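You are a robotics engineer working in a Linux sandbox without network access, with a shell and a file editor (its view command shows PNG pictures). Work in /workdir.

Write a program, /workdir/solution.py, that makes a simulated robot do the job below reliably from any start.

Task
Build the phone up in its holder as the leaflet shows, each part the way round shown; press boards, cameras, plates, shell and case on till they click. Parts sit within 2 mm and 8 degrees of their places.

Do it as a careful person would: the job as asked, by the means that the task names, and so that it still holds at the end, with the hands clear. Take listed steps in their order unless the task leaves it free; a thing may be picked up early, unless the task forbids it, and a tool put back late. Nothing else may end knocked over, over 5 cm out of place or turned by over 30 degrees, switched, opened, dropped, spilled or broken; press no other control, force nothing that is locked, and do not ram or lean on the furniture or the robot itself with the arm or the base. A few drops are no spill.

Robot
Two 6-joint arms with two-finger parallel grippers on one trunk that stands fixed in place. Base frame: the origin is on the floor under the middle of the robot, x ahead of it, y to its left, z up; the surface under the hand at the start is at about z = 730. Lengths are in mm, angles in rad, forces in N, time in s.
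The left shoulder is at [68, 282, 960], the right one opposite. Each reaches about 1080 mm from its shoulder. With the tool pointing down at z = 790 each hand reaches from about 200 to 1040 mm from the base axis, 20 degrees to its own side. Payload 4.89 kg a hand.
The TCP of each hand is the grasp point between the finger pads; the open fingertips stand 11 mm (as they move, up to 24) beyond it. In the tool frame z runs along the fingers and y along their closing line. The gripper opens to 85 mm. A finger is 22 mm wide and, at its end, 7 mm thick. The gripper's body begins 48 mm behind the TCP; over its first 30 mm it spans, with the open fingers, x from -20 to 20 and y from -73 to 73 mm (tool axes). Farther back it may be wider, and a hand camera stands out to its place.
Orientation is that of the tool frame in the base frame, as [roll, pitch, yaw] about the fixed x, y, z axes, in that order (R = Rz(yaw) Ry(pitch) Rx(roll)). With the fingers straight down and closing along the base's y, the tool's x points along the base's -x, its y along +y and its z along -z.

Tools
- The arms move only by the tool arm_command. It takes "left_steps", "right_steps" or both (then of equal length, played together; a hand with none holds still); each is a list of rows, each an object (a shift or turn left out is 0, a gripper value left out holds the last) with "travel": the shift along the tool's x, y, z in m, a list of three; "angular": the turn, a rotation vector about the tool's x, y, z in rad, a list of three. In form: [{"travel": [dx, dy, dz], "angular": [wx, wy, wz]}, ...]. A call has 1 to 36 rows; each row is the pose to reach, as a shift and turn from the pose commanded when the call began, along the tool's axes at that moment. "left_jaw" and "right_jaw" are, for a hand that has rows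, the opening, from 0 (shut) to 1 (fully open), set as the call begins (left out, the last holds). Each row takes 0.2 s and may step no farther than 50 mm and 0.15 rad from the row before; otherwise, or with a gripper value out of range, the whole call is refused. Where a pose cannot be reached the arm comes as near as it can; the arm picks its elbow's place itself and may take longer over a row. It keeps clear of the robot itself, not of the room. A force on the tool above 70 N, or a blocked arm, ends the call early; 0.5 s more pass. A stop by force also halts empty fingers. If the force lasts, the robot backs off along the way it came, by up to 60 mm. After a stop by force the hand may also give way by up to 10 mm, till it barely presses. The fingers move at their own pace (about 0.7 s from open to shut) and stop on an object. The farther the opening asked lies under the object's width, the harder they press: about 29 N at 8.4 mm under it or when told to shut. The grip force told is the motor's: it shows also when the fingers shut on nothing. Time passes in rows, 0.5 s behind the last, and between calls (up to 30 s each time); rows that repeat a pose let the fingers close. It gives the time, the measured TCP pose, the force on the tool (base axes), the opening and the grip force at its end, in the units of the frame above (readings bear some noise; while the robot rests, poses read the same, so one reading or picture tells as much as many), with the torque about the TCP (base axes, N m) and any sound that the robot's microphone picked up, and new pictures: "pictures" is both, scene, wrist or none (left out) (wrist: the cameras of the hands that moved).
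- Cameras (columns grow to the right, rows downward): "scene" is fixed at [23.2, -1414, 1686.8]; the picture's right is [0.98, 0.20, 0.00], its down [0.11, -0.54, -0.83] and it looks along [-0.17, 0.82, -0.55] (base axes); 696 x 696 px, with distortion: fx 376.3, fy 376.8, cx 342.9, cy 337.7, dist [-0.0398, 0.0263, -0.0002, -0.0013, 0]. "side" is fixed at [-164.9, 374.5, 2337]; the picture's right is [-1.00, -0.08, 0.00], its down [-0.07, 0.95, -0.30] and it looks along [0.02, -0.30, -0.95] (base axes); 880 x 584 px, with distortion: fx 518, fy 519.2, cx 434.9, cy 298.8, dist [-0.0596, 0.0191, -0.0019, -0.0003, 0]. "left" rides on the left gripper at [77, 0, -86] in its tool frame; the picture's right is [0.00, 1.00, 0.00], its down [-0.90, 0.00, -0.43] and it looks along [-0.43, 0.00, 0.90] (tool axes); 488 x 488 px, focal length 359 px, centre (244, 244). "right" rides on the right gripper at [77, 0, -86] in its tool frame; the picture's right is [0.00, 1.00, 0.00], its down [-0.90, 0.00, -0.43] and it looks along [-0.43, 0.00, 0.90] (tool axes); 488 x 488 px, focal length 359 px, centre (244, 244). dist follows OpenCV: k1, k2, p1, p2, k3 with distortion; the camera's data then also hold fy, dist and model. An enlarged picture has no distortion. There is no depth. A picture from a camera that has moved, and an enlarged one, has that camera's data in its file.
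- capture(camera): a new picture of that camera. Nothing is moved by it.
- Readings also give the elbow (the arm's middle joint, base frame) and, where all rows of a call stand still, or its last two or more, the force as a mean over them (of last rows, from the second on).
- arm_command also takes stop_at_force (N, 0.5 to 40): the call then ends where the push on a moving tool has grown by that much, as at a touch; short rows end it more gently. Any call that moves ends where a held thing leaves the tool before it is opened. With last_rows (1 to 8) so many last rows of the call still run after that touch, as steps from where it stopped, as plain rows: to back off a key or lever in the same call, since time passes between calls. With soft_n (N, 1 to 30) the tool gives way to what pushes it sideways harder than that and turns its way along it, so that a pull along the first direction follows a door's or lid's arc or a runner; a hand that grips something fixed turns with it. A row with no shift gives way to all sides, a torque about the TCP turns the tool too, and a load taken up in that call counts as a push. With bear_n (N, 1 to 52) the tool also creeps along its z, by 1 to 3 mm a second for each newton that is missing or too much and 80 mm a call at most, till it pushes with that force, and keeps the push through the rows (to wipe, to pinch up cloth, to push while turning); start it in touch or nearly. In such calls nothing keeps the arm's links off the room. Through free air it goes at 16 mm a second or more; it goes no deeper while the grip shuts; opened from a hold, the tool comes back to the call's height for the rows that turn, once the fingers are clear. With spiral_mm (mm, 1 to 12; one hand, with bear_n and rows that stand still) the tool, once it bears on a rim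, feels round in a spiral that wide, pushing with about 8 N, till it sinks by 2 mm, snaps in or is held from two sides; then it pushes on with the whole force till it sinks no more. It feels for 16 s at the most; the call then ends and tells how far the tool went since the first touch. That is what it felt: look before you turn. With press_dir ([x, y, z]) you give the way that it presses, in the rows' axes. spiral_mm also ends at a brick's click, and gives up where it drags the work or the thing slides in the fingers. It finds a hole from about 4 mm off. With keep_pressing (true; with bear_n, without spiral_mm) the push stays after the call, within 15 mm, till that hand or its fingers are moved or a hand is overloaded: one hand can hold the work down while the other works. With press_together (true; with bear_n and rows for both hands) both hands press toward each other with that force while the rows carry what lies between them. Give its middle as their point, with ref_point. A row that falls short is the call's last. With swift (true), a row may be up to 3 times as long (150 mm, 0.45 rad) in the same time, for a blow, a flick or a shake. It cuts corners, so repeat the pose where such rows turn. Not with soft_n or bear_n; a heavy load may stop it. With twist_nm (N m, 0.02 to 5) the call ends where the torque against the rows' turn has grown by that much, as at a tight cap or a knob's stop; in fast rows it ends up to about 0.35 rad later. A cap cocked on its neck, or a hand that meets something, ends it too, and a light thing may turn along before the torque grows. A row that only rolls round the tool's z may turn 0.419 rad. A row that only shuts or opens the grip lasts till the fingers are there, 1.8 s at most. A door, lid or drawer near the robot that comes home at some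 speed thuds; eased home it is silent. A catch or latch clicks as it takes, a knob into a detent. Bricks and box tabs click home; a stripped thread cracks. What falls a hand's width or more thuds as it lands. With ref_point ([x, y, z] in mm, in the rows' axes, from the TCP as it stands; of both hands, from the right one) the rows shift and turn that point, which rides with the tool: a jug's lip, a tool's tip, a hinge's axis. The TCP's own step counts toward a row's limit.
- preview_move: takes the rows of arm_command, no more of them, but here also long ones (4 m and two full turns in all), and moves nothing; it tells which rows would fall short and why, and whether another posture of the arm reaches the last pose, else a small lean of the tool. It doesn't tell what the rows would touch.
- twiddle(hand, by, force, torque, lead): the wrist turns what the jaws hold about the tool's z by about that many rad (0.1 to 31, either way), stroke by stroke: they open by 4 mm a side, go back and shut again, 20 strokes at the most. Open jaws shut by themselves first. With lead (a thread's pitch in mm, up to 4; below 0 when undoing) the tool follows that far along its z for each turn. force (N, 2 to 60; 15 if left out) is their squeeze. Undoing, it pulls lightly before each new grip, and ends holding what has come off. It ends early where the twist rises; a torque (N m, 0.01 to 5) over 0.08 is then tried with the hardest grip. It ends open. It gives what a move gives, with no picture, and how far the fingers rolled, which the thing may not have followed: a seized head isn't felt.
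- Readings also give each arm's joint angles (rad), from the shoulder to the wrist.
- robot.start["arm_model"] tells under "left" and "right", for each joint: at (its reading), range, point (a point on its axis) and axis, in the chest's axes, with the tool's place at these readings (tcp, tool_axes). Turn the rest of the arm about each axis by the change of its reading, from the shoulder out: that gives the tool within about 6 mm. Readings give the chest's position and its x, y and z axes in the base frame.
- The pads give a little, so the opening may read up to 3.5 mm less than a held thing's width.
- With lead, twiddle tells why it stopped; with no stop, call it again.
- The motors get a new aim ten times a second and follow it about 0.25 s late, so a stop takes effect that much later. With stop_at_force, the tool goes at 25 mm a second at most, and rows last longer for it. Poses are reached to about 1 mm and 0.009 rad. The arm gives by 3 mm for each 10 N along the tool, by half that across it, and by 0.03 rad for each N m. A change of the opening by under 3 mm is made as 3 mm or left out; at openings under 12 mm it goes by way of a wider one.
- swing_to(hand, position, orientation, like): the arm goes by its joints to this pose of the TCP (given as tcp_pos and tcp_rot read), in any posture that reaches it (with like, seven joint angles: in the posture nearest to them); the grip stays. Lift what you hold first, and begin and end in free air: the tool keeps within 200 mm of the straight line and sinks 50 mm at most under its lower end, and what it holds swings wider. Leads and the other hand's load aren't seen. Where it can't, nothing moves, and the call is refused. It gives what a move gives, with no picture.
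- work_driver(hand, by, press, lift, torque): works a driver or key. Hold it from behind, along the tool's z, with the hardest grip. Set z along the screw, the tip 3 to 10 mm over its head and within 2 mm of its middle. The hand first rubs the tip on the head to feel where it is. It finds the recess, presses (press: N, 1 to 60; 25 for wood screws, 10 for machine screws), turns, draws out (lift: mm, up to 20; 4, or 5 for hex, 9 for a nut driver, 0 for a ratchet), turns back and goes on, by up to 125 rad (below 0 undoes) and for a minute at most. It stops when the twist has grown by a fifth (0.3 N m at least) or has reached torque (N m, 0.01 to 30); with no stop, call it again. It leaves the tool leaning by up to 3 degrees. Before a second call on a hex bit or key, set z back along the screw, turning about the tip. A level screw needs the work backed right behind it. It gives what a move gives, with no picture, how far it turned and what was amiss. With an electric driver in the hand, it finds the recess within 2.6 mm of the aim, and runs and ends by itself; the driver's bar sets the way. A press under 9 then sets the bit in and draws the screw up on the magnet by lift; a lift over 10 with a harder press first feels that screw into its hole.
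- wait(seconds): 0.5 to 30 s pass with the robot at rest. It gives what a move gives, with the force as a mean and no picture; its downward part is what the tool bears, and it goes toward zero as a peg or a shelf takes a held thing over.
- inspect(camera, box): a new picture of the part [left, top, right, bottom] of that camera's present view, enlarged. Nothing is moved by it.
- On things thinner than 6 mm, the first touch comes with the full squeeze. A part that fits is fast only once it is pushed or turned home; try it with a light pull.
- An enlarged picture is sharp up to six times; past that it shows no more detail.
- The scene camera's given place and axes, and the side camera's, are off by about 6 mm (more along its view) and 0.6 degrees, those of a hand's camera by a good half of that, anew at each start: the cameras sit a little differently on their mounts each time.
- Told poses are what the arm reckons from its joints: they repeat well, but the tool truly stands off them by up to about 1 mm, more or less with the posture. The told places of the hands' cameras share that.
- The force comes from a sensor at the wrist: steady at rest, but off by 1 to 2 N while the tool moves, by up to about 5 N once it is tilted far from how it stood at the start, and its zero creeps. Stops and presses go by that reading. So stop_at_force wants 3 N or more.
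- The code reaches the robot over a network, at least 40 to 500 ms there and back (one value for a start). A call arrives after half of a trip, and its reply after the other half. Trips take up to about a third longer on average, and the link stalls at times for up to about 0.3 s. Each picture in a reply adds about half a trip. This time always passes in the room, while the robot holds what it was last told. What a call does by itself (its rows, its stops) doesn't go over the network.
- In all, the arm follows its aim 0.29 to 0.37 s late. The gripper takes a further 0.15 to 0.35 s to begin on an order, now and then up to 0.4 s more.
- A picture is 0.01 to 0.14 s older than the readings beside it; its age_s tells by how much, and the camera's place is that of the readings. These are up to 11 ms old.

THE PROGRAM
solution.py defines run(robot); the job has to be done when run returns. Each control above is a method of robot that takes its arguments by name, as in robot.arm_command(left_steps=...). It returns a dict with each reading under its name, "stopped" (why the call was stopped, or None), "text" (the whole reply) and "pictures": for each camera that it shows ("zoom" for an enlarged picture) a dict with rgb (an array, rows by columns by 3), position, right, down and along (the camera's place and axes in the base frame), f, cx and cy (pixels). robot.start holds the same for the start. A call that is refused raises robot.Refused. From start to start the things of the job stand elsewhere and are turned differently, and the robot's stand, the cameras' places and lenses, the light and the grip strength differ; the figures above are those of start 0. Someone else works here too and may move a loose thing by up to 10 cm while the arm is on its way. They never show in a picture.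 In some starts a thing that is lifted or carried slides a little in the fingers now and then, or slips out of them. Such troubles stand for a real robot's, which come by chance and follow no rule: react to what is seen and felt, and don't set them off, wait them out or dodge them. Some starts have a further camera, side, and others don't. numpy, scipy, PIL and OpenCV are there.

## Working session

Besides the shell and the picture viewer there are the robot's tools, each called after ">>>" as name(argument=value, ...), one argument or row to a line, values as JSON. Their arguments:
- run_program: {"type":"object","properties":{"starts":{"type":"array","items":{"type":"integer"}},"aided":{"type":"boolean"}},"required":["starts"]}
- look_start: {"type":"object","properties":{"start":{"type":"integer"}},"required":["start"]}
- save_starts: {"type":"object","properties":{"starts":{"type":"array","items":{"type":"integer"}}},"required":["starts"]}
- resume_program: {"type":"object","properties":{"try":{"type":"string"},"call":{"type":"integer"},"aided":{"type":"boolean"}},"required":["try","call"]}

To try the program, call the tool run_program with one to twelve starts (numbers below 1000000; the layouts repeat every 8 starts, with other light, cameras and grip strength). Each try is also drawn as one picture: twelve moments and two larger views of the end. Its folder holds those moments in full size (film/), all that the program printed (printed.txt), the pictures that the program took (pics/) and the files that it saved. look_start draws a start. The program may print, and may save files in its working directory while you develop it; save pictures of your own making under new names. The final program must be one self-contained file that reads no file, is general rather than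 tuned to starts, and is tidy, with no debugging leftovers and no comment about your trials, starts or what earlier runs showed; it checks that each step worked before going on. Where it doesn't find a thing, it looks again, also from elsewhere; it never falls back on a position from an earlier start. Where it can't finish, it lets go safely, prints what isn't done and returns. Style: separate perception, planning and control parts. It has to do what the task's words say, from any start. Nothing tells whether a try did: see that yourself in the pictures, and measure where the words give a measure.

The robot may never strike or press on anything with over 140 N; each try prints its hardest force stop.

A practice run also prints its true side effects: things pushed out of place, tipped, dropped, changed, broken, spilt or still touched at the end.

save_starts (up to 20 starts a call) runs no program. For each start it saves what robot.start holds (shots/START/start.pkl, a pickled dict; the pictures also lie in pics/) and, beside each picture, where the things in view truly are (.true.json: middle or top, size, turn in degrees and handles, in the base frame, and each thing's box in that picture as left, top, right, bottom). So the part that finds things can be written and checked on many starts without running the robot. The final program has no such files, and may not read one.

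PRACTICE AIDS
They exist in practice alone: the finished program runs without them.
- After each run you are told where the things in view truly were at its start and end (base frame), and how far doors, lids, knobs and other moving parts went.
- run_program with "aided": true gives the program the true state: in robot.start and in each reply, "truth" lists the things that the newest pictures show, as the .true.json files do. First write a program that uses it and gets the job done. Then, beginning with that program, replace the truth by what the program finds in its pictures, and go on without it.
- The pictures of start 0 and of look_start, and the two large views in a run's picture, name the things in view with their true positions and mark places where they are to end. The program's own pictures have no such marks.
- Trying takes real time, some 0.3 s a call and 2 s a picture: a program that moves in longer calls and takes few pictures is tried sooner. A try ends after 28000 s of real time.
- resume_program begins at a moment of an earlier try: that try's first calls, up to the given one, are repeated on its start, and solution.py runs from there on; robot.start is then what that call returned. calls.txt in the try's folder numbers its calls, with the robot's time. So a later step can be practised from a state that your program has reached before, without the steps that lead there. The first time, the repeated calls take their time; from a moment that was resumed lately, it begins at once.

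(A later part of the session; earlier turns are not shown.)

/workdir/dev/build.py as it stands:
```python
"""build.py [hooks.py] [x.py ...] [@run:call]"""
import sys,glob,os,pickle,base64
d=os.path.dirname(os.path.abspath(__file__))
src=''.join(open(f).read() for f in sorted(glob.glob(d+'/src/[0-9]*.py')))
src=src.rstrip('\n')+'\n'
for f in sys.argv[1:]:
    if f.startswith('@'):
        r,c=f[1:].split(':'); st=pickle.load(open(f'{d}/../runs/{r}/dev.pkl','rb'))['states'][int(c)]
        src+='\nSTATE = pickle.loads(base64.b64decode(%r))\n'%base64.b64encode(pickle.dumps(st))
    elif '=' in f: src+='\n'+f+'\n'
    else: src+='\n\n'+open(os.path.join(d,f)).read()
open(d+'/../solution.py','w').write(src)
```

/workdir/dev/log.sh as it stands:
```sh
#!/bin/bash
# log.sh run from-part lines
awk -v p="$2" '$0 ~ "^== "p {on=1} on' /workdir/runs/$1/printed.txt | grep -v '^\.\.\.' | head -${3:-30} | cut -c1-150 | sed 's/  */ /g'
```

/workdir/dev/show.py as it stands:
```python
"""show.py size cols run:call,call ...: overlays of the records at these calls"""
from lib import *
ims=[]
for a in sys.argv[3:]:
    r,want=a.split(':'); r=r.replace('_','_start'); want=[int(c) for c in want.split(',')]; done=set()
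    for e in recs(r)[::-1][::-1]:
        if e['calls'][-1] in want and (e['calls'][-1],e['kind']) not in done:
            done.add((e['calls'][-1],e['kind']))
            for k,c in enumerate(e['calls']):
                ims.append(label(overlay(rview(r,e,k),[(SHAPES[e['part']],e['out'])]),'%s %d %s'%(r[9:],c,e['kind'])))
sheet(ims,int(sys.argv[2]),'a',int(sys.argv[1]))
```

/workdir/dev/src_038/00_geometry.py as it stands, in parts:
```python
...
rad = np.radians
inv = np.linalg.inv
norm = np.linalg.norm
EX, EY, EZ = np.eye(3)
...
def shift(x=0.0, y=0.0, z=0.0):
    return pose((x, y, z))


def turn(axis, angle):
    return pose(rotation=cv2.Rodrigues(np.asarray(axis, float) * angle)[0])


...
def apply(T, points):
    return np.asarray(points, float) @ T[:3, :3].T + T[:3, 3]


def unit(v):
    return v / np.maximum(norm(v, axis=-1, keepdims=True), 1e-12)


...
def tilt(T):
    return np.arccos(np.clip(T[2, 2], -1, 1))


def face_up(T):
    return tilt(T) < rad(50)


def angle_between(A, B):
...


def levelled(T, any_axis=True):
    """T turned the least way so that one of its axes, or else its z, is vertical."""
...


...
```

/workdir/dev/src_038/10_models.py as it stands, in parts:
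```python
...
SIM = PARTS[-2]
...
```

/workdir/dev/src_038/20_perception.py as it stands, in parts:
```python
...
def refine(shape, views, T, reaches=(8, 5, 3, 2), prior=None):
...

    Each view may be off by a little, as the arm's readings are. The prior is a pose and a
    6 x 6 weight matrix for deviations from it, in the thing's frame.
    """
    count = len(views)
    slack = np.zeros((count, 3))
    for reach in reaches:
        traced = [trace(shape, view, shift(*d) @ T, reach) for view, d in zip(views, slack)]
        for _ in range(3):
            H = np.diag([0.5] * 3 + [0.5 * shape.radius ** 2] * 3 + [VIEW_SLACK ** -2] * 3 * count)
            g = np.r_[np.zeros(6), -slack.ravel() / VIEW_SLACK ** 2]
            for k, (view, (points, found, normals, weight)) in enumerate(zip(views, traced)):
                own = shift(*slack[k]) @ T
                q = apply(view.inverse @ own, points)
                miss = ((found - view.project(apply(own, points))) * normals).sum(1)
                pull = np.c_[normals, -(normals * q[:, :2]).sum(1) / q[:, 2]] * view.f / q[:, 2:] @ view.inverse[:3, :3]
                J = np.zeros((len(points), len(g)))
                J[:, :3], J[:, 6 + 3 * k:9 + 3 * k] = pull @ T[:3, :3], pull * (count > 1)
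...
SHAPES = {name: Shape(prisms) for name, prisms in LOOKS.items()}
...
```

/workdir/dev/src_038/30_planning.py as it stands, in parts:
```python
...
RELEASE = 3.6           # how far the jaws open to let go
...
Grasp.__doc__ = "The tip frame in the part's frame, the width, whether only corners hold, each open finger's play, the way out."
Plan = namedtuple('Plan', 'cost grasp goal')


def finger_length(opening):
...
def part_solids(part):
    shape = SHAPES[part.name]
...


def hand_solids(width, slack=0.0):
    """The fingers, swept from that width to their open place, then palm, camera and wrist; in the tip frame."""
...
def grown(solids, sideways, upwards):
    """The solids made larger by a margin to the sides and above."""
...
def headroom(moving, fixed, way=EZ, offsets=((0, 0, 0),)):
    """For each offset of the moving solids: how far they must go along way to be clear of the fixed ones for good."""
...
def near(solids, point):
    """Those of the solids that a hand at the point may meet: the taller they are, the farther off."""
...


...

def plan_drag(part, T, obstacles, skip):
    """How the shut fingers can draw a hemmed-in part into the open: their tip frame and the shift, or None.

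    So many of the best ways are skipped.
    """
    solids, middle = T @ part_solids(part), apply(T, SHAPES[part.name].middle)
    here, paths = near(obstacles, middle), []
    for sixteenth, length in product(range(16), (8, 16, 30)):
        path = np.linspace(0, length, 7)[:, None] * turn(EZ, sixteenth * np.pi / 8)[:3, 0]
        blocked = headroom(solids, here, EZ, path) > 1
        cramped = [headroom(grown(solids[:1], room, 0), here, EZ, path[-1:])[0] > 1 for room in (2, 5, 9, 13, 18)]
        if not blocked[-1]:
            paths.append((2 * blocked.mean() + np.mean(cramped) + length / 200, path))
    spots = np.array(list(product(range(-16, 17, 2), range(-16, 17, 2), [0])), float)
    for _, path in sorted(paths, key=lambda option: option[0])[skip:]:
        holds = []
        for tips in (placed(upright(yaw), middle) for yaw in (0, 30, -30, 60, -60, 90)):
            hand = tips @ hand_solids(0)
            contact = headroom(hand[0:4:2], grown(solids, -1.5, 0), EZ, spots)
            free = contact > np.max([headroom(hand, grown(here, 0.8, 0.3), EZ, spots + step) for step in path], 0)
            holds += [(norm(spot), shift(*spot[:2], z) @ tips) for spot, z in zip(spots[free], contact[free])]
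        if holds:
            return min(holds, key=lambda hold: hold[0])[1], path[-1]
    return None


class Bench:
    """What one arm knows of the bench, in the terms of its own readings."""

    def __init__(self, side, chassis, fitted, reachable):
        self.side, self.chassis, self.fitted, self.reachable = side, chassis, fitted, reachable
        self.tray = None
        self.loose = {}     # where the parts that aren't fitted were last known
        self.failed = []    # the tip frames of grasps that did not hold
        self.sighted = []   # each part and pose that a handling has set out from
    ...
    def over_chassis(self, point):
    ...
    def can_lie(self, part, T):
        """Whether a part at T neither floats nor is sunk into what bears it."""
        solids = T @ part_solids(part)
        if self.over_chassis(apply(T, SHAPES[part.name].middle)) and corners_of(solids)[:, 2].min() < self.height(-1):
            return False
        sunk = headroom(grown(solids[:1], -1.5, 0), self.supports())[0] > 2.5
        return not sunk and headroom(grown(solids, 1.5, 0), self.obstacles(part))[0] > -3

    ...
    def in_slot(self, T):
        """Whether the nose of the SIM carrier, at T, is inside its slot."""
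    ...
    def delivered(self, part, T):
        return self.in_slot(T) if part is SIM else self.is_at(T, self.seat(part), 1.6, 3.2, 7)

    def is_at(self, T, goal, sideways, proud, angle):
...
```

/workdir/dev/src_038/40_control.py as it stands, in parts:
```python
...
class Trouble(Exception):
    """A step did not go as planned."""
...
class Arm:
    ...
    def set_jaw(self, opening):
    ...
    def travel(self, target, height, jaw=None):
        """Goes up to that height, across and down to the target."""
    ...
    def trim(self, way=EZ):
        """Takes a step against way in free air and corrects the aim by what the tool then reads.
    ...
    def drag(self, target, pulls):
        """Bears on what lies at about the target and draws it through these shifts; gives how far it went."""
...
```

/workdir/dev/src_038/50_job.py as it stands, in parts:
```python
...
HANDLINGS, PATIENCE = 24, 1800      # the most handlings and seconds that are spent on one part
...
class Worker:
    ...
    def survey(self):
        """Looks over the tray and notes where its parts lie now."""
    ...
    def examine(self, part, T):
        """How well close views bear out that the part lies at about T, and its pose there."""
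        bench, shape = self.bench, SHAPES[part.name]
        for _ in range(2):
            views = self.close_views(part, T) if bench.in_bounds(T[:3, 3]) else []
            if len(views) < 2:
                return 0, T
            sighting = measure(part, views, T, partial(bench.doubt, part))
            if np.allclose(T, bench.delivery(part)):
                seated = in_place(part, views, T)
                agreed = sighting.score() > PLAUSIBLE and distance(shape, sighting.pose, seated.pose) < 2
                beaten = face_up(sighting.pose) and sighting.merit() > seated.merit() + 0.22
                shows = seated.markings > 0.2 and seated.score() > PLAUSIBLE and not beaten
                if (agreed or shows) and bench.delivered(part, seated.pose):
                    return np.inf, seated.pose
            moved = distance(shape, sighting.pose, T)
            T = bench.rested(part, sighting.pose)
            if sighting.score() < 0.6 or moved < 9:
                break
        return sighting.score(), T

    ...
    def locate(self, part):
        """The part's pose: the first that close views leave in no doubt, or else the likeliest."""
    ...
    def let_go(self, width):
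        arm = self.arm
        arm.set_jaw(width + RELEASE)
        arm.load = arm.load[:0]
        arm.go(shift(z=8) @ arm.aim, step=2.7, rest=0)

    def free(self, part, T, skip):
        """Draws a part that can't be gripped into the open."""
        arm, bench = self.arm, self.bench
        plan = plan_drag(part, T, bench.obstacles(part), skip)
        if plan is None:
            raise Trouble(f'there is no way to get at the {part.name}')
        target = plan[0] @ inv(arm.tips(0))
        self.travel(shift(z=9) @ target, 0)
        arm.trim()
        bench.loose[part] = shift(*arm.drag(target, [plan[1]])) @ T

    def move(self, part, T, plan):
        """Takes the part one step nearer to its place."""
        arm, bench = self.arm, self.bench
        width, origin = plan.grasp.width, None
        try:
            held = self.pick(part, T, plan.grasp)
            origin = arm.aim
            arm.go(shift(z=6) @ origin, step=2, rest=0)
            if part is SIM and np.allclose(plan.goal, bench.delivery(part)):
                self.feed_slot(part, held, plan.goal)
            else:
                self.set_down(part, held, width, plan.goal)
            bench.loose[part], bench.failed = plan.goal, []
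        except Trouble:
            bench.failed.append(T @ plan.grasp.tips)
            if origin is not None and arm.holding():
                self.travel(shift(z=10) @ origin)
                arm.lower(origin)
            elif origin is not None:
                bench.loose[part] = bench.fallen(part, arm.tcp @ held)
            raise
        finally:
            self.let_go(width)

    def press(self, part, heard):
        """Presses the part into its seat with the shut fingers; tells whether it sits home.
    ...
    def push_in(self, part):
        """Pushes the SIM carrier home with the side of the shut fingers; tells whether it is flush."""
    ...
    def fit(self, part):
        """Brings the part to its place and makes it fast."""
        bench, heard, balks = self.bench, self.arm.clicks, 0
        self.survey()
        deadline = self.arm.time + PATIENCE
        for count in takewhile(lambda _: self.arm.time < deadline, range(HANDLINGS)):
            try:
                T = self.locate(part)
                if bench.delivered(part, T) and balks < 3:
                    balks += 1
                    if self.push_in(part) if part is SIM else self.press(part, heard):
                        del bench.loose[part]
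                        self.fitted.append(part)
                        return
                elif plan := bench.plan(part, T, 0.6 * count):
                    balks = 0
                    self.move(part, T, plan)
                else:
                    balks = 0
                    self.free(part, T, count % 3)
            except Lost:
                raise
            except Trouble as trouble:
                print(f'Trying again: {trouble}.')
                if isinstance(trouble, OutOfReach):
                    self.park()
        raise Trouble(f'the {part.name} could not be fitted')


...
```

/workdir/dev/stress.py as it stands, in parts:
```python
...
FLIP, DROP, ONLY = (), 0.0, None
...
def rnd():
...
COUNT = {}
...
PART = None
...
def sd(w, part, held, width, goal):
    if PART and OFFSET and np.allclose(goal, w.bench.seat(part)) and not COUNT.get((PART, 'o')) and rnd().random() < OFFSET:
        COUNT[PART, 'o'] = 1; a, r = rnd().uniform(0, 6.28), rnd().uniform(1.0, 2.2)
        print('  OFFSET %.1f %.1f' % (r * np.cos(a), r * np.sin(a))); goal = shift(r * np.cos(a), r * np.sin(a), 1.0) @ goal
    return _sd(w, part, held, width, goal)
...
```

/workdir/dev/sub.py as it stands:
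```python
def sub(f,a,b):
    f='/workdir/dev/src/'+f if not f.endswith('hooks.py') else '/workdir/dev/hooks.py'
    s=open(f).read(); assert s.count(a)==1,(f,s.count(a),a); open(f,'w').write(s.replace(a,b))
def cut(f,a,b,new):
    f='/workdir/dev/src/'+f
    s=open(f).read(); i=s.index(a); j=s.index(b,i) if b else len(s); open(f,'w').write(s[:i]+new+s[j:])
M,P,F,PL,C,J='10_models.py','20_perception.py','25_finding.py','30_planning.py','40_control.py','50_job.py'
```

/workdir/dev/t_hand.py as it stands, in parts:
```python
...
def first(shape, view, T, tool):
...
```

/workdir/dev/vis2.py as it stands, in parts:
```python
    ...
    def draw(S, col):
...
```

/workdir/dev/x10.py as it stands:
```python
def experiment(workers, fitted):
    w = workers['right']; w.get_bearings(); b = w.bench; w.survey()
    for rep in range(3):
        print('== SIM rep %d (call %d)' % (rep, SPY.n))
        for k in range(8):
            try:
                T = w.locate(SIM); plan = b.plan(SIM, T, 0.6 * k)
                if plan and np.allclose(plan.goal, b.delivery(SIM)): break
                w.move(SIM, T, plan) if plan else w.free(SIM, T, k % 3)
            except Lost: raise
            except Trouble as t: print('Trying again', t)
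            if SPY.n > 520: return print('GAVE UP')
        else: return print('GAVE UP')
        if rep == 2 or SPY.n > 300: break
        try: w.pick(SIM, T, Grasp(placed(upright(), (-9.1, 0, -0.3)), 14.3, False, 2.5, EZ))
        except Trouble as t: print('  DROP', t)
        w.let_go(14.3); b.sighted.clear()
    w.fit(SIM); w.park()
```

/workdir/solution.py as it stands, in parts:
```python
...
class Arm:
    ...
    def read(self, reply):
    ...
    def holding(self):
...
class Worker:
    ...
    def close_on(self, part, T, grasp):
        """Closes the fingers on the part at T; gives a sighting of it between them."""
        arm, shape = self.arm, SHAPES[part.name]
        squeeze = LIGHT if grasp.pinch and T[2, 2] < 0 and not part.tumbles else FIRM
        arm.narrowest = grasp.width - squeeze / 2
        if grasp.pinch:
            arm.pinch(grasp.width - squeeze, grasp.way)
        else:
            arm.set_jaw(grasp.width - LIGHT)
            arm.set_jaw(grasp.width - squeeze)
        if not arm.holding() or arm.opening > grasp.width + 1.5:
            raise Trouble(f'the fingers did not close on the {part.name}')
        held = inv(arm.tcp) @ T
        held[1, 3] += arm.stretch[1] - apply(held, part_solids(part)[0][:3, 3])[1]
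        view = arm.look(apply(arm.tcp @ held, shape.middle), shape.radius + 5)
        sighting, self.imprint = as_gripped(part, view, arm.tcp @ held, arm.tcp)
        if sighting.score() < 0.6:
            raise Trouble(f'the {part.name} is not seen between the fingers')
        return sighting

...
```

```bash
cd /workdir; dev/sum.sh 039 | cut -c1-200; dev/log.sh 039_start75 charging 32 | cut -c1-150
```

```text
72: |main p*|larg p*|smal p*|vibr p.|earp p.|char pp*|loud p.|batt p.|boar pp*|ante p*|rear pL!p!pp.*|SIM pp!>14>-1|bump p.* [721,142]
73: |main pp*|larg p*|smal p*|vibr p.|earp p.|char pp*|loud p.|batt p.|boar pp*|ante p*|rear p.*|SIM pp>13>-1|bump p.* [598,103]
74: |main pp*|larg p*|smal p*|vibr p.|earp p.|char p*|loud p.|batt p.|boar p*|ante p*|rear p.*|SIM pSp>15>-1|bump p.* [564,97]
75: |main p*|larg p*|smal p*|vibr p.|earp p.|char pppSpp!
   Stopped: the charging board is not to be found. Not done: charging board, loudspeaker, battery, board shield, antenna plate, rear shell, SIM carrier, bumper case. [385,130]
76: |main p*|larg pS*|smal p*|vibr p.|earp p.|char pp*|loud pp.|batt p.|boar pp*|ante pp*|rear p.*|SIM pp>0|bump p.* [630,100]
77: |main pp*|larg p*|smal p*|vibr p.|earp pp.|char p*|loud p.|batt p.|boar pp*|ante p*|rear p.*|SIM p>-1|bump p.* [579,88]
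78: |main p*|larg p*|smal p*|vibr p.|earp ppp.|char p*|loud pp.|batt p.|boar p*|ante pL*|rear p.*|SIM p>14>-1|bump p.* [606,91]
79: |main p*|larg p*|smal p*|vibr p.|earp pp.|char pp*|loud pL.|batt p.|boar pp*|ante p*|rear p.*|SIM pp>-1|bump p.* [615,89]
80: |main p*|larg p*|smal p*|vibr p.|earp p.|char pp*|loud p.|batt p.|boar pp*|ante ppp*|rear p.*|SIM p>14>-1|bump p.* [615,99]
81: |main pp*|larg p*|smal p*|vibr p.|earp p.|char pp*|loud p.|batt p.|boar pp*|ante p*|rear p*|SIM pL!p>-1|bump p.* [590,99]
82: |main pp*|larg p*|smal p*|vibr p.|earp p.|char p*|loud p.|batt p.|boar p*|ante p*|rear p.*|SIM pp>14>-1|bump p.* [561,84]
83: |main p*|larg p*|smal p*|vibr pSp.|earp p.|char pp*|loud pp.|batt p.|boar pp*|ante p*|rear p.*|SIM pp>13>-1|bump p.* [645,103]
== charging board (call 218, cpu 41)
 #225 measure 0.77/0.77/0.74 [ -1.8 165.8 -16.9] [ 0. -0. -2.9]
 plan 12.5 w 18.8 pinch 1 slack 1.7 at [10.5 0. 4.3] pick -3/-20 -> [-140. 195. -10.] 0/-20
 #228 follow 0.82/0.61 [0.26 0.36 0.07] [ 0. -0.4 0. ] open 21.4
 #235 gripped 0.73/0.53 [0.28 0.06 0.17] [ 1. -0.1 0.1] open 18.3
 #238 in_hand 0.84 open 18.3
 drop 0.0 left 0.1 [-0.4 -0.4 -0.7] [-0.15 0.26 0.13]
 #249 measure 0.80/0.80/0.73 [-140.4 194.9 -9.8] [ 0. -0. 0.3]
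 plan 9.1 w 18.8 pinch 0 slack 2.5 at [10.5 0. -2.3] pick 0/0 -> [-13. -51. 3.] -0/0
 #252 follow 0.82/0.67 [ 0.45 0.1 -0.03] [ 0. -0.5 0. ] open 24.2
 #257 gripped 0.71/0.62 [-0.07 -0.07 0.03] [-1.2 -0.5 -0.3] open 18.3
 #260 in_hand 0.89 open 18.3
 drop 8.2 left -0.9 [-1.4 -0.1 0.5] [0.78 0.48 7.34]
 #271 measure 0.66/0.66/0.66 seat [-0.39 2.05 4.34] [25.3 -0.5 -1.4]
 #271 in_place 0.43/0.43/0.65 [-0.31 0.88 1.22] [ 0.5 0.7 -1.2]
 plan 11.9 w 22.1 pinch 1 slack 2.5 at [ 0. -2.1 4.8] pick 88/-0 -> [-140. 195. -10.] 90/25
 #274 follow 0.72/0.56 [ 0.25 -0.09 -0.12] [-3. 1.8 0.3] open 27.7
 #280 gripped 0.73/0.48 [ 0.29 0.38 -0.64] [-3.4 -1.9 0.5] open 23.0
 #283 in_hand 0.62 SLID [-1. 0.14 2.04] 2.3 open 22.2
 drop 0.0 left -0.1 [-2. 0.3 -0.5] [-0.28 -0.5 -0.14]
 #294 measure 0.78/0.78/0.73 [-139.8 193.7 -9.6] [ 0. -0. -1.3]
 plan 9.1 w 18.8 pinch 0 slack 2.5 at [10.5 0. -2.3] pick -1/0 -> [-13. -51. 3.] -0/0
 #297 follow 0.81/0.68 [ 0.4 0.24 -0.05] [ 0. -0.4 0.1] open 23.0
 #302 gripped 0.63/0.58 [ 0.01 -0.12 0.22] [-3.7 -0.6 -0.7] open 18.7
 #305 in_hand 0.91 open 18.7
 drop 8.3 left 0.9 [-1.5 -0.2 1.7] [0.37 0.24 9.25]
 #316 measure 0.74/0.74/0.61 seat [-0.25 0.69 3.82] [-0.8 -4.8 0.8]
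 #316 in_place 0.64/0.64/0.62 [-0.21 0.63 3.5 ] [-0.3 -2.4 0.9]
 plan 12.3 w 18.8 pinch 1 slack 2.5 at [-0.7 0. 5.1] pick 1/20 -> [-140. 195. -10.] 0/25
 #319 follow 0.73/0.71 [-0.09 -0.12 0.09] [ 0.6 -0.5 0.1] open 23.8
 #325 gripped 0.45/0.63 [-2.61 1.14 2.16] [12.1 3.2 -6.7] open 18.7
 #330 T: tcp-aim [ 0.61 -0.13 -0.1 ] F [-1.9 -3.3 -0.9] open 24.6 
```

```bash
cd /workdir; dev/log.sh 039_start75 charging 42 | tail -11 | cut -c1-150; python3 dev/show.py 400 4 039_75:271,316,319,325,340 2>&1 | tail -3; sed -n '320,332p' runs/039_start75/calls.txt | cut -c1-260
```

```text
 #319 follow 0.73/0.71 [-0.09 -0.12 0.09] [ 0.6 -0.5 0.1] open 23.8
 #325 gripped 0.45/0.63 [-2.61 1.14 2.16] [12.1 3.2 -6.7] open 18.7
 #330 T: tcp-aim [ 0.61 -0.13 -0.1 ] F [-1.9 -3.3 -0.9] open 24.6 
Trying again: the fingers did not close on the charging board.
 #339 measure 0.42/0.42/0.18 seat [ 9.69 -1.72 5.49] [ -0.5 -19. 2.1]
 #365 measure 0.27/0.27/0.21 [28.8 52.8 7.7] [ -0. -0. -178.7]
 #375 measure 0.29/0.00/0.38 [-128.4 -144.6 -10.3] [-152.2 1.5 7.4]
 #383 T: tcp-aim [0.37 0.39 0.58] F [-2.1 -0.6 0.2] open 85.0 
Stopped: the charging board is not to be found. Not done: charging board, loudspeaker, battery, board shield, antenna plate, rear shell, SIM carrier, 
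end call 385 cpu 130
 
320 560.7 s arm_command
321 562.0 s arm_command
322 563.5 s arm_command
323 565.7 s arm_command
324 567.0 s arm_command
325 567.1 s inspect
326 569.9 s arm_command
327 571.1 s arm_command
328 573.3 s arm_command
329 575.6 s arm_command
330 576.9 s arm_command
331 578.6 s arm_command
332 580.0 s arm_command
```

View /workdir/pics/a.png

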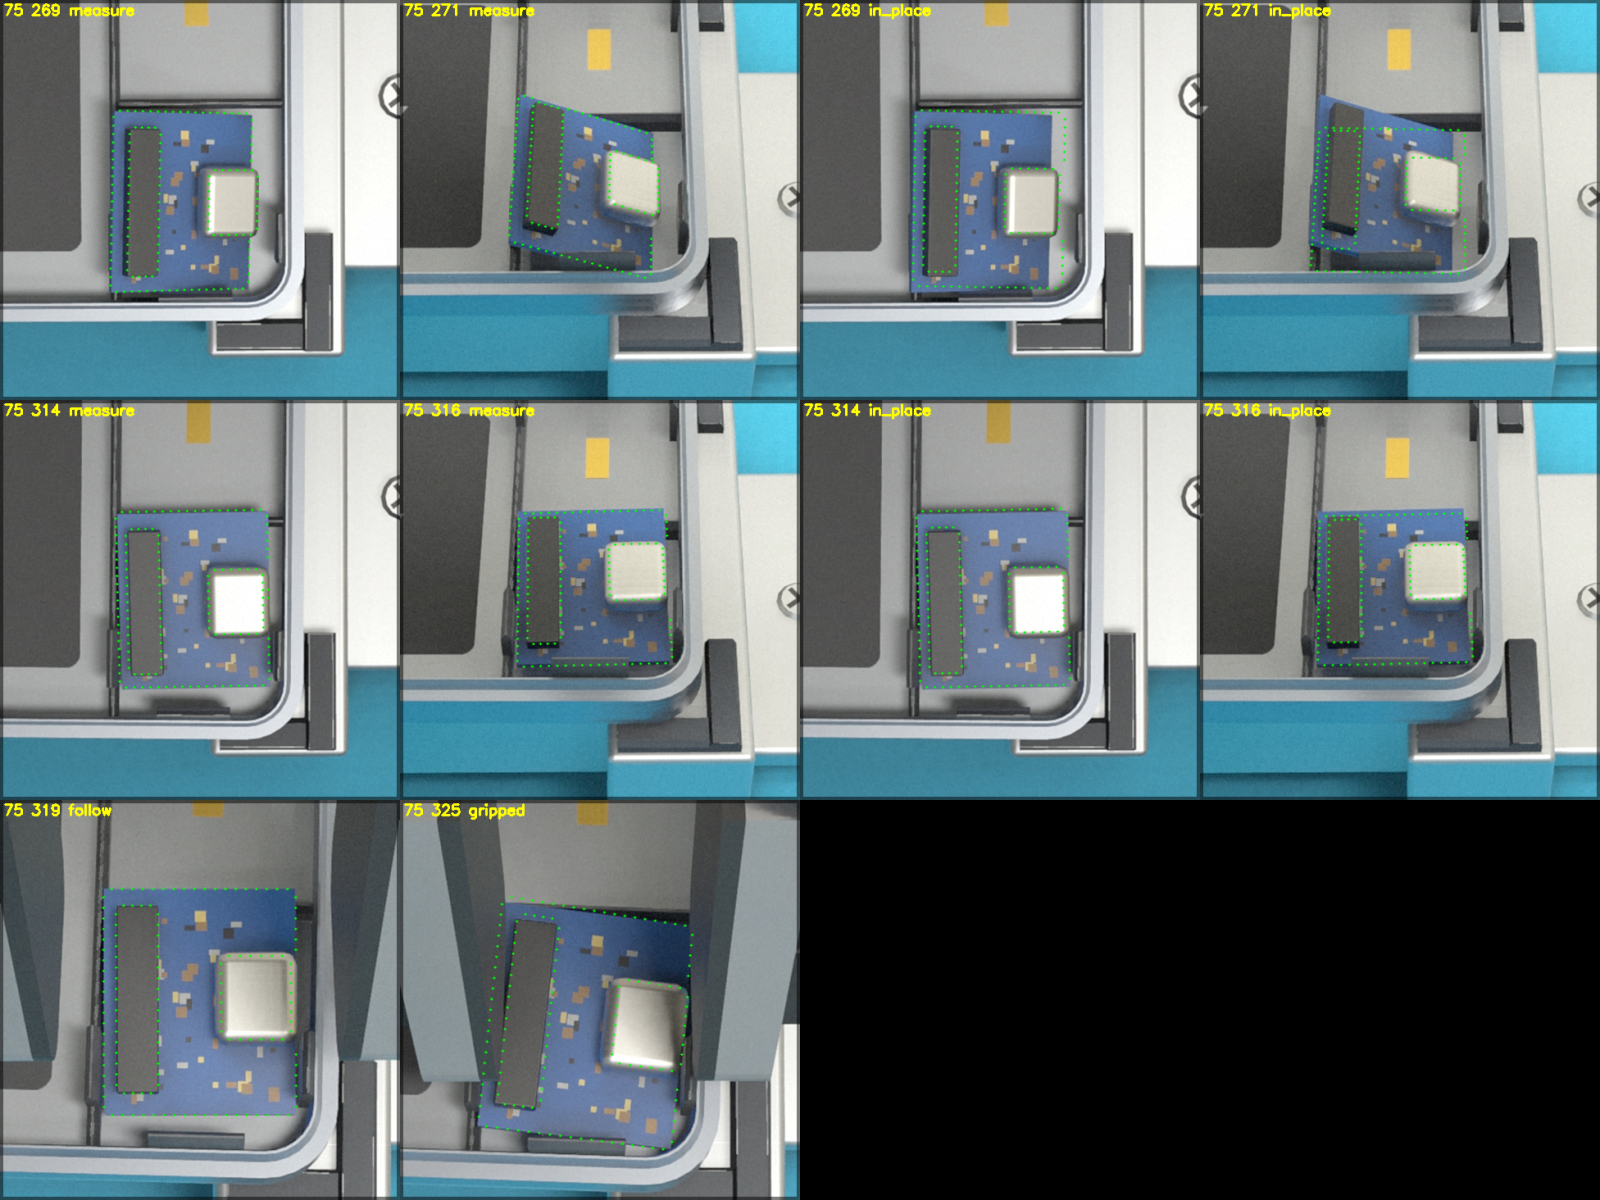

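```bash
cd /workdir; cat > /tmp/e.py <<'EOF'
import sys; sys.path.insert(0,'dev')
from sub import *
cut(PL,"def plan_drag(","class Bench",'''def ways_out(part, T, obstacles):
    """Shifts that would bring a hemmed-in part into the open, the best first."""
    solids, options = T @ part_solids(part), []
    here = near(obstacles, T[:3, 3])
    for sixteenth, length in product(range(16), (8, 16, 30)):
        path = np.linspace(0, length, 7)[:, None] * turn(EZ, sixteenth * np.pi / 8)[:3, 0]
        blocked = headroom(solids, here, EZ, path) > 1
        cramped = [headroom(grown(solids[:1], room, 0), here, EZ, path[-1:])[0] > 1 for room in (2, 5, 9, 13, 18)]
        if not blocked[-1]:
            options.append((2 * blocked.mean() + np.mean(cramped) + length / 200, path[-1]))
    return [pull for _, pull in sorted(options, key=lambda option: option[0])]


def plan_drag(part, T, obstacles, pulls):
    """The first of these shifts through which the shut fingers can draw the part, with their tip frame; or None."""
    solids, middle = T @ part_solids(part), apply(T, SHAPES[part.name].middle)
    here = grown(near(obstacles, middle), 0.8, 0.3)
    spots = np.array(list(product(range(-16, 17, 2), range(-16, 17, 2), [0])), float)
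    for pull in pulls:
        holds = []
        for tips in (placed(upright(yaw), middle) for yaw in (0, 30, -30, 60, -60, 90)):
            hand = tips @ hand_solids(0)
            contact = headroom(hand[0:4:2], grown(solids, -1.5, 0), EZ, spots)
            free = contact > np.max([headroom(hand, here, EZ, spots + share * pull) for share in np.linspace(0, 1, 7)], 0)
            holds += [(norm(spot), shift(*spot[:2], z) @ tips) for spot, z in zip(spots[free], contact[free])]
        if holds:
            return Drag(min(holds, key=lambda hold: hold[0])[1], pull)
    return None


''')
sub(PL,"Plan = namedtuple('Plan', 'cost grasp goal')\n","Plan = namedtuple('Plan', 'cost grasp goal')\nDrag = namedtuple('Drag', 'tips pull')\n")
sub(PL,"self.is_at(T, self.seat(part), 1.6, 3.2, 7)\n","""self.is_at(T, self.seat(part), 1.6, max(part.guide + 0.6, 3.2), 7)

    def way_home(self, part, T):
        \"\"\"How a part that has just missed its seat can be drawn into it, or None.\"\"\"
        middle, seat = SHAPES[part.name].middle, self.seat(part)
        off = (apply(seat, middle) - apply(T, middle)) * (1, 1, 0)
        if part is SIM or norm(off) > 11 or tilt(T) > rad(32) or angle_between(levelled(T), seat) > rad(7):
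            return None
        return plan_drag(part, T, self.obstacles(part), [1.15 * off + 0.8 * unit(off)])

    def way_out(self, part, T, skip):
        \"\"\"How a part that can't be gripped can be drawn into the open, so many of the best ways aside; or None.\"\"\"
        obstacles = self.obstacles(part)
        return plan_drag(part, T, obstacles, ways_out(part, T, obstacles)[skip:])
""")
cut(J,"    def free(self","    def move(self",'''    def draw(self, part, T, drag):
        """Draws the part along with the shut fingers."""
        arm = self.arm
        target = drag.tips @ inv(arm.tips(0))
        self.travel(shift(z=9) @ target, 0)
        arm.trim()
        self.bench.loose[part] = shift(*arm.drag(target, [drag.pull])) @ T

''')
sub(J,"""        arm.set_jaw(width + RELEASE)
        arm.load""","""        if arm.opening < width + 1.5:
            arm.set_jaw(width + RELEASE)
        else:
            arm.set_jaw(arm.opening + RELEASE)
        arm.load""")
sub(J,"for _ in range(3):\n            sighting = self.close_on","for _ in range(1 if grasp.pinch else 3):\n            sighting = self.close_on")
cut(J,"        bench, heard, balks = self.bench","            except Lost:",'''        bench, heard, presses, draws = self.bench, self.arm.clicks, 0, 0
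        self.survey()
        deadline = self.arm.time + PATIENCE
        for count in takewhile(lambda _: self.arm.time < deadline, range(HANDLINGS)):
            try:
                T = self.locate(part)
                if bench.delivered(part, T) and presses < 3:
                    presses += 1
                    if self.push_in(part) if part is SIM else self.press(part, heard):
                        del bench.loose[part]
                        self.fitted.append(part)
                        return
                    continue
                plan = bench.plan(part, T, 0.6 * count)
                if (not plan or plan.grasp.pinch) and draws < 4 and (drag := bench.way_home(part, T)):
                    presses, draws = min(presses, 2), draws + 1
                    self.draw(part, T, drag)
                elif plan:
                    presses = draws = 0
                    self.move(part, T, plan)
                elif drag := bench.way_out(part, T, count % 3):
                    presses = 0
                    self.draw(part, T, drag)
                else:
                    raise Trouble(f'there is no way to get at the {part.name}')
''')
sub('stress.py',"r = rnd().uniform(0, 6.28), rnd().uniform(1.0, 2.2)","r = rnd().uniform(0, 6.28), rnd().uniform(*globals().get('RADIUS', (1.0, 2.2)))")
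sub('stress.py',"and not COUNT.get((PART, 'o')) and","and not COUNT.get((PART, 'o')) and (ONLY is None or PART.name in ONLY) and")
EOF
python3 /tmp/e.py; dev/log.sh 039_start72 rear 40 | grep -v "follow\|T: tcp" | cut -c1-140 | head -24;  dev/log.sh 039_start72 SIM 50 | grep -v "follow\|T: tcp" | cut -c1-140 | tail -n +8 | head -24; dev/log.sh 039_start80 ante 12 | cut -c1-140
```

```text
== rear shell (call 442, cpu 81)
 #449 measure 0.94/0.90/0.88 [-140.8 -199.2 -9.9] [ 0. -0. 0.]
 plan 0.7 w 57.2 pinch 0 slack 2.5 at [ 0. -0. 1.9] pick -90/0 -> [0. 0. 6.] -90/0
 #457 gripped 0.87/0.82 [-0.12 0.07 0.69] [-0.1 1. 0.2] open 57.1
 #459 stopped in row 16 (right hand): the held thing left the tool; the commanded pose is now the measured one
Trying again: the right arm was stopped in row 16 (right hand): the held thing left the tool.
 #467 measure 0.48/0.13/0.54 [-41.9 -64. -1.5] [ 34.8 1.6 -170.5]
 #473 measure 0.84/0.88/0.86 [-40.4 -62.1 -3.6] [ -0.1 -31.1 6.2]
 plan 6.8 w 57.2 pinch 0 slack 1.7 at [ 0. -10.5 3.4] pick -83/-31 -> [-139. -200. -10.] -90/0
Trying again: the fingers did not close on the rear shell.
 #490 measure 0.84/0.89/0.85 [-38.2 -61.2 -3.3] [ 1.1 -31.4 10.1]
 #498 measure 0.83/0.85/0.86 [-38. -61.3 -3.5] [ 0.9 -31.3 10.1]
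 #506 measure 0.82/0.88/0.87 [-38.1 -61.2 -3.6] [ 0.9 -31.3 10.2]
 #516 measure 0.84/0.88/0.85 [-38.2 -61.3 -3.5] [ 1.1 -31.2 10.1]
 #522 measure 0.83/0.85/0.87 [-38.2 -61.4 -3.6] [ 0.9 -31.2 10.1]
 #542 measure 0.84/0.87/0.87 [-38.2 -61.1 -3.5] [ 1.1 -31.4 10.1]
 #552 measure 0.37/0.07/0.27 [-152.1 -179.8 -18.4] [ 0. -0. 0.1]
 plan 7.7 w 57.2 pinch 0 slack 1.2 at [ 0. -2.8 3.4] pick 100/31 -> [-139. -200. -10.] 90/0
 #570 gripped 0.82/0.81 [ 0.11 0.21 -0.05] [1.2 0.1 0.1] open 57.1
 #573 in_hand 0.79 open 57.1
 drop 0.0 left 0.2 [-0.8 -0.4 0.7] [ 0.16 -0.49 0.23]
 #584 measure 0.94/0.86/0.88 [-139.7 -200.6 -9.9] [ 0. -0. -0.4]
 plan 0.7 w 57.2 pinch 0 slack 2.5 at [0. 0. 1.9] pick 90/0 -> [0. 0. 6.] 90/0
 #592 gripped 0.91/0.79 [-0.05 0.1 0.49] [ 0.3 -0.6 0.1] open 57.1
 #647 measure 0.71/0.71/0.76 seat [-13.44 -0.07 1.95] [ -0. 0. 179.7]
 #647 in_place 0.80/0.80/0.54 [-0.89 -0.12 -0.12] [-0. -5.9 -0. ]
 plan 5.4 w 14.3 pinch 0 slack 2.5 at [10.5 0. -1.8] pick -0/0 -> [ 50. -250. -10.] 0/0
Trying again: the SIM carrier no longer lies where it was.
 #659 measure 0.64/0.64/0.54 [-32.7 39. 2.4] [ 0.4 -5.8 -0.1]
 #667 measure 0.52/0.52/0.53 [-33. 38.9 2. ] [-0. -0. -0.5]
 #673 measure 0.85/0.85/0.68 [-32.7 38.9 2.2] [ 0.3 -5.5 -0.2]
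 pushed 14.04 [-0.6 -1.2 -0.5]
 pushed -1.16 [-6.6 0.4 0.8]
== bumper case (call 681, cpu 140)
 #689 measure 0.93/0.87/0.78 [ -44.8 -211.4 -9.7] [ 0. -0. -5.6]
 plan 0.6 w 61.0 pinch 0 slack 2.5 at [0. 0. 3.1] pick 85/0 -> [ 0. -0. 3.] 90/0
 #697 gripped 0.90/0.69 [-0.12 0.1 0.26] [ 0.2 -0. 0.1] open 60.9
 #700 in_hand 0.97 open 60.9
 drop 0.0 left 1.3 [-1.1 -0.8 4. ] [-0.15 0.42 1.26]
 #711 measure 0.96/0.95/0.80 seat [0.12 0.41 1.19] [0. 0. 0.3]
 #711 in_place 0.96/0.97/0.80 [0.11 0.34 1.16] [ 0.1 -0. 0.3]
 touch 1.40
 press 22 1.30 0
 touch 1.40
 #718 heard: snap
 press 31 -0.00 1
end call 721 cpu 142
 
== antenna plate (call 404, cpu 82)
 #411 measure 0.93/0.93/0.92 [-49.8 254.9 -9.9] [-0. 0. 0.]
 plan 3.8 w 18.8 pinch 0 slack 2.5 at [ 0. 0. -1.9] pick 0/0 -> [ 0. -51. 9.] 0/0
 #414 follow 0.90/0.77 [ 0.42 -0.23 -0.01] [-0.2 -0.3 -0. ] open 23.6
 #419 gripped 0.71/0.67 [0.53 0.04 0.11] [ 2. -0.9 0.2] open 18.4
 #422 in_hand 0.98 open 18.4
 drop 3.5 left -0.3 [-0.1 -0.2 1.4] [-0.21 0.09 3.21]
 #433 measure 0.91/0.91/0.90 seat [ 3.68 0.26 -0.14] [-0.2 -3.6 -0.1]
 #433 in_place 0.63/0.63/0.75 [2. 0.25 0.73] [ 0.2 0.1 -0.2]
 plan 12.3 w 18.8 pinch 1 slack 1.7 at [10.5 0. 4.3] pick -0/-20 -> [-49. 255. -10.] -0/-20
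 #436 follow 0.72/0.75 [-0.22 -0.32 -0.08] [ 0.4 -1.7 -0. ] open 22.0
 #443 gripped 0.62/0.57 [ 0.49 -0.08 0.13] [ 0.3 -2.1 0.9] open 18.1Traceback (most recent call last):
  File "/tmp/e.py", line 92, in <module>
    sub('stress.py',"r = rnd().uniform(0, 6.28), rnd().uniform(1.0, 2.2)","r = rnd().uniform(0, 6.28), rnd().uniform(*globals().get('RADIUS', (1.0, 2.2)))")
    ~~~^^^^^^^^^^^^^^^^^^^^^^^^^^^^^^^^^^^^^^^^^^^^^^^^^^^^^^^^^^^^^^^^^^^^^^^^^^^^^^^^^^^^^^^^^^^^^^^^^^^^^^^^^^^^^^^^^^^^^^^^^^^^^^^^^^^^^^^^^^^^^^^^^^^^^
  File "/workdir/dev/sub.py", line 3, in sub
    s=open(f).read(); assert s.count(a)==1,(f,s.count(a),a); open(f,'w').write(s.replace(a,b))
      ~~~~^^^
FileNotFoundError: [Errno 2] No such file or directory: '/workdir/dev/src/stress.py'
```

```bash
cd /workdir; cat > /tmp/e.py <<'EOF'
import sys; sys.path.insert(0,'dev')
from sub import *
S='../stress.py'
sub(S,"r = rnd().uniform(0, 6.28), rnd().uniform(1.0, 2.2)","r = rnd().uniform(0, 6.28), rnd().uniform(*globals().get('RADIUS', (1.0, 2.2)))")
sub(S,"and not COUNT.get((PART, 'o')) and","and not COUNT.get((PART, 'o')) and (ONLY is None or PART.name in ONLY) and")
sub(PL,"""        solids = T @ part_solids(part)
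        if self.over_chassis(""","""        solids = T @ part_solids(part)
        if part is SIM and self.in_slot(T @ turn(EZ, np.pi)):
            return False
        if self.over_chassis(""")
sub(PL,'''"""Whether a part at T neither floats nor is sunk into what bears it."""''','''"""Whether a part at T neither floats nor is sunk into what bears it, nor sticks backwards in the slot."""''')
sub(J,"if bench.delivered(part, T) and presses < 3:","if bench.delivered(part, T) and (presses < 3 or part is SIM):")
sub(J,"beaten = face_up(sighting.pose) and","beaten = part is not SIM and face_up(sighting.pose) and")
sub(J,"""        if arm.opening < width + 1.5:
            arm.set_jaw(width + RELEASE)
        else:
            arm.set_jaw(arm.opening + RELEASE)
""","""        arm.set_jaw(max(width, arm.opening) + RELEASE)
""")
EOF
python3 /tmp/e.py; sed -i 's/w.free(SIM, T, k % 3)/w.draw(SIM, T, b.way_out(SIM, T, k % 3))/' dev/x10.py; grep -n "let_go" -A6 dev/src/50_job.py | head -30; grep -n "wrap(globals(), 'plan_drag'" dev/hooks.py | cut -c1-80
```

```text
286:    def let_go(self, width):
287-        arm = self.arm
288-        arm.set_jaw(max(width, arm.opening) + RELEASE)
289-        arm.load = arm.load[:0]
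290-        arm.go(shift(z=8) @ arm.aim, step=2.7, rest=0)
291-
292-    def draw(self, part, T, drag):
--
322:            self.let_go(width)
323-
324-    def press(self, part, heard):
325-        """Presses the part into its seat with the shut fingers; tells whether it sits home.
326-
327-        A part that hangs on the rim of its seat is first rubbed round, so that it drops in.
328-        """
54:wrap(globals(), 'plan_drag', lambda r, part, T, *a: print(' nudge', r and ((r
```

```bash
cd /workdir; cat > /tmp/e.py <<'EOF'
import sys; sys.path.insert(0,'dev')
from sub import *
sub(J,"""        arm.set_jaw(max(width, arm.opening) + RELEASE)
""","""        if arm.opening < width + RELEASE:
            arm.set_jaw(width + RELEASE)
""")
sub(J,"""        if not arm.holding() or arm.opening > grasp.width + 1.5:
""","""        if arm.opening > grasp.width + 1.5:
            arm.set_jaw(arm.opening + RELEASE)
            raise Trouble(f'the fingers closed on something wider than the {part.name}')
        if not arm.holding():
""")
EOF
python3 /tmp/e.py; cp -r dev/src dev/src_040; python3 dev/build.py hooks.py stress.py "OFFSET=1.0" "RADIUS=(1.2,4.0)" "ONLY=('main board','charging board','board shield','antenna plate','loudspeaker','earpiece','small camera','battery')"; python3 -c "import ast;ast.parse(open('solution.py').read())"
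```

```text
(no output)
```

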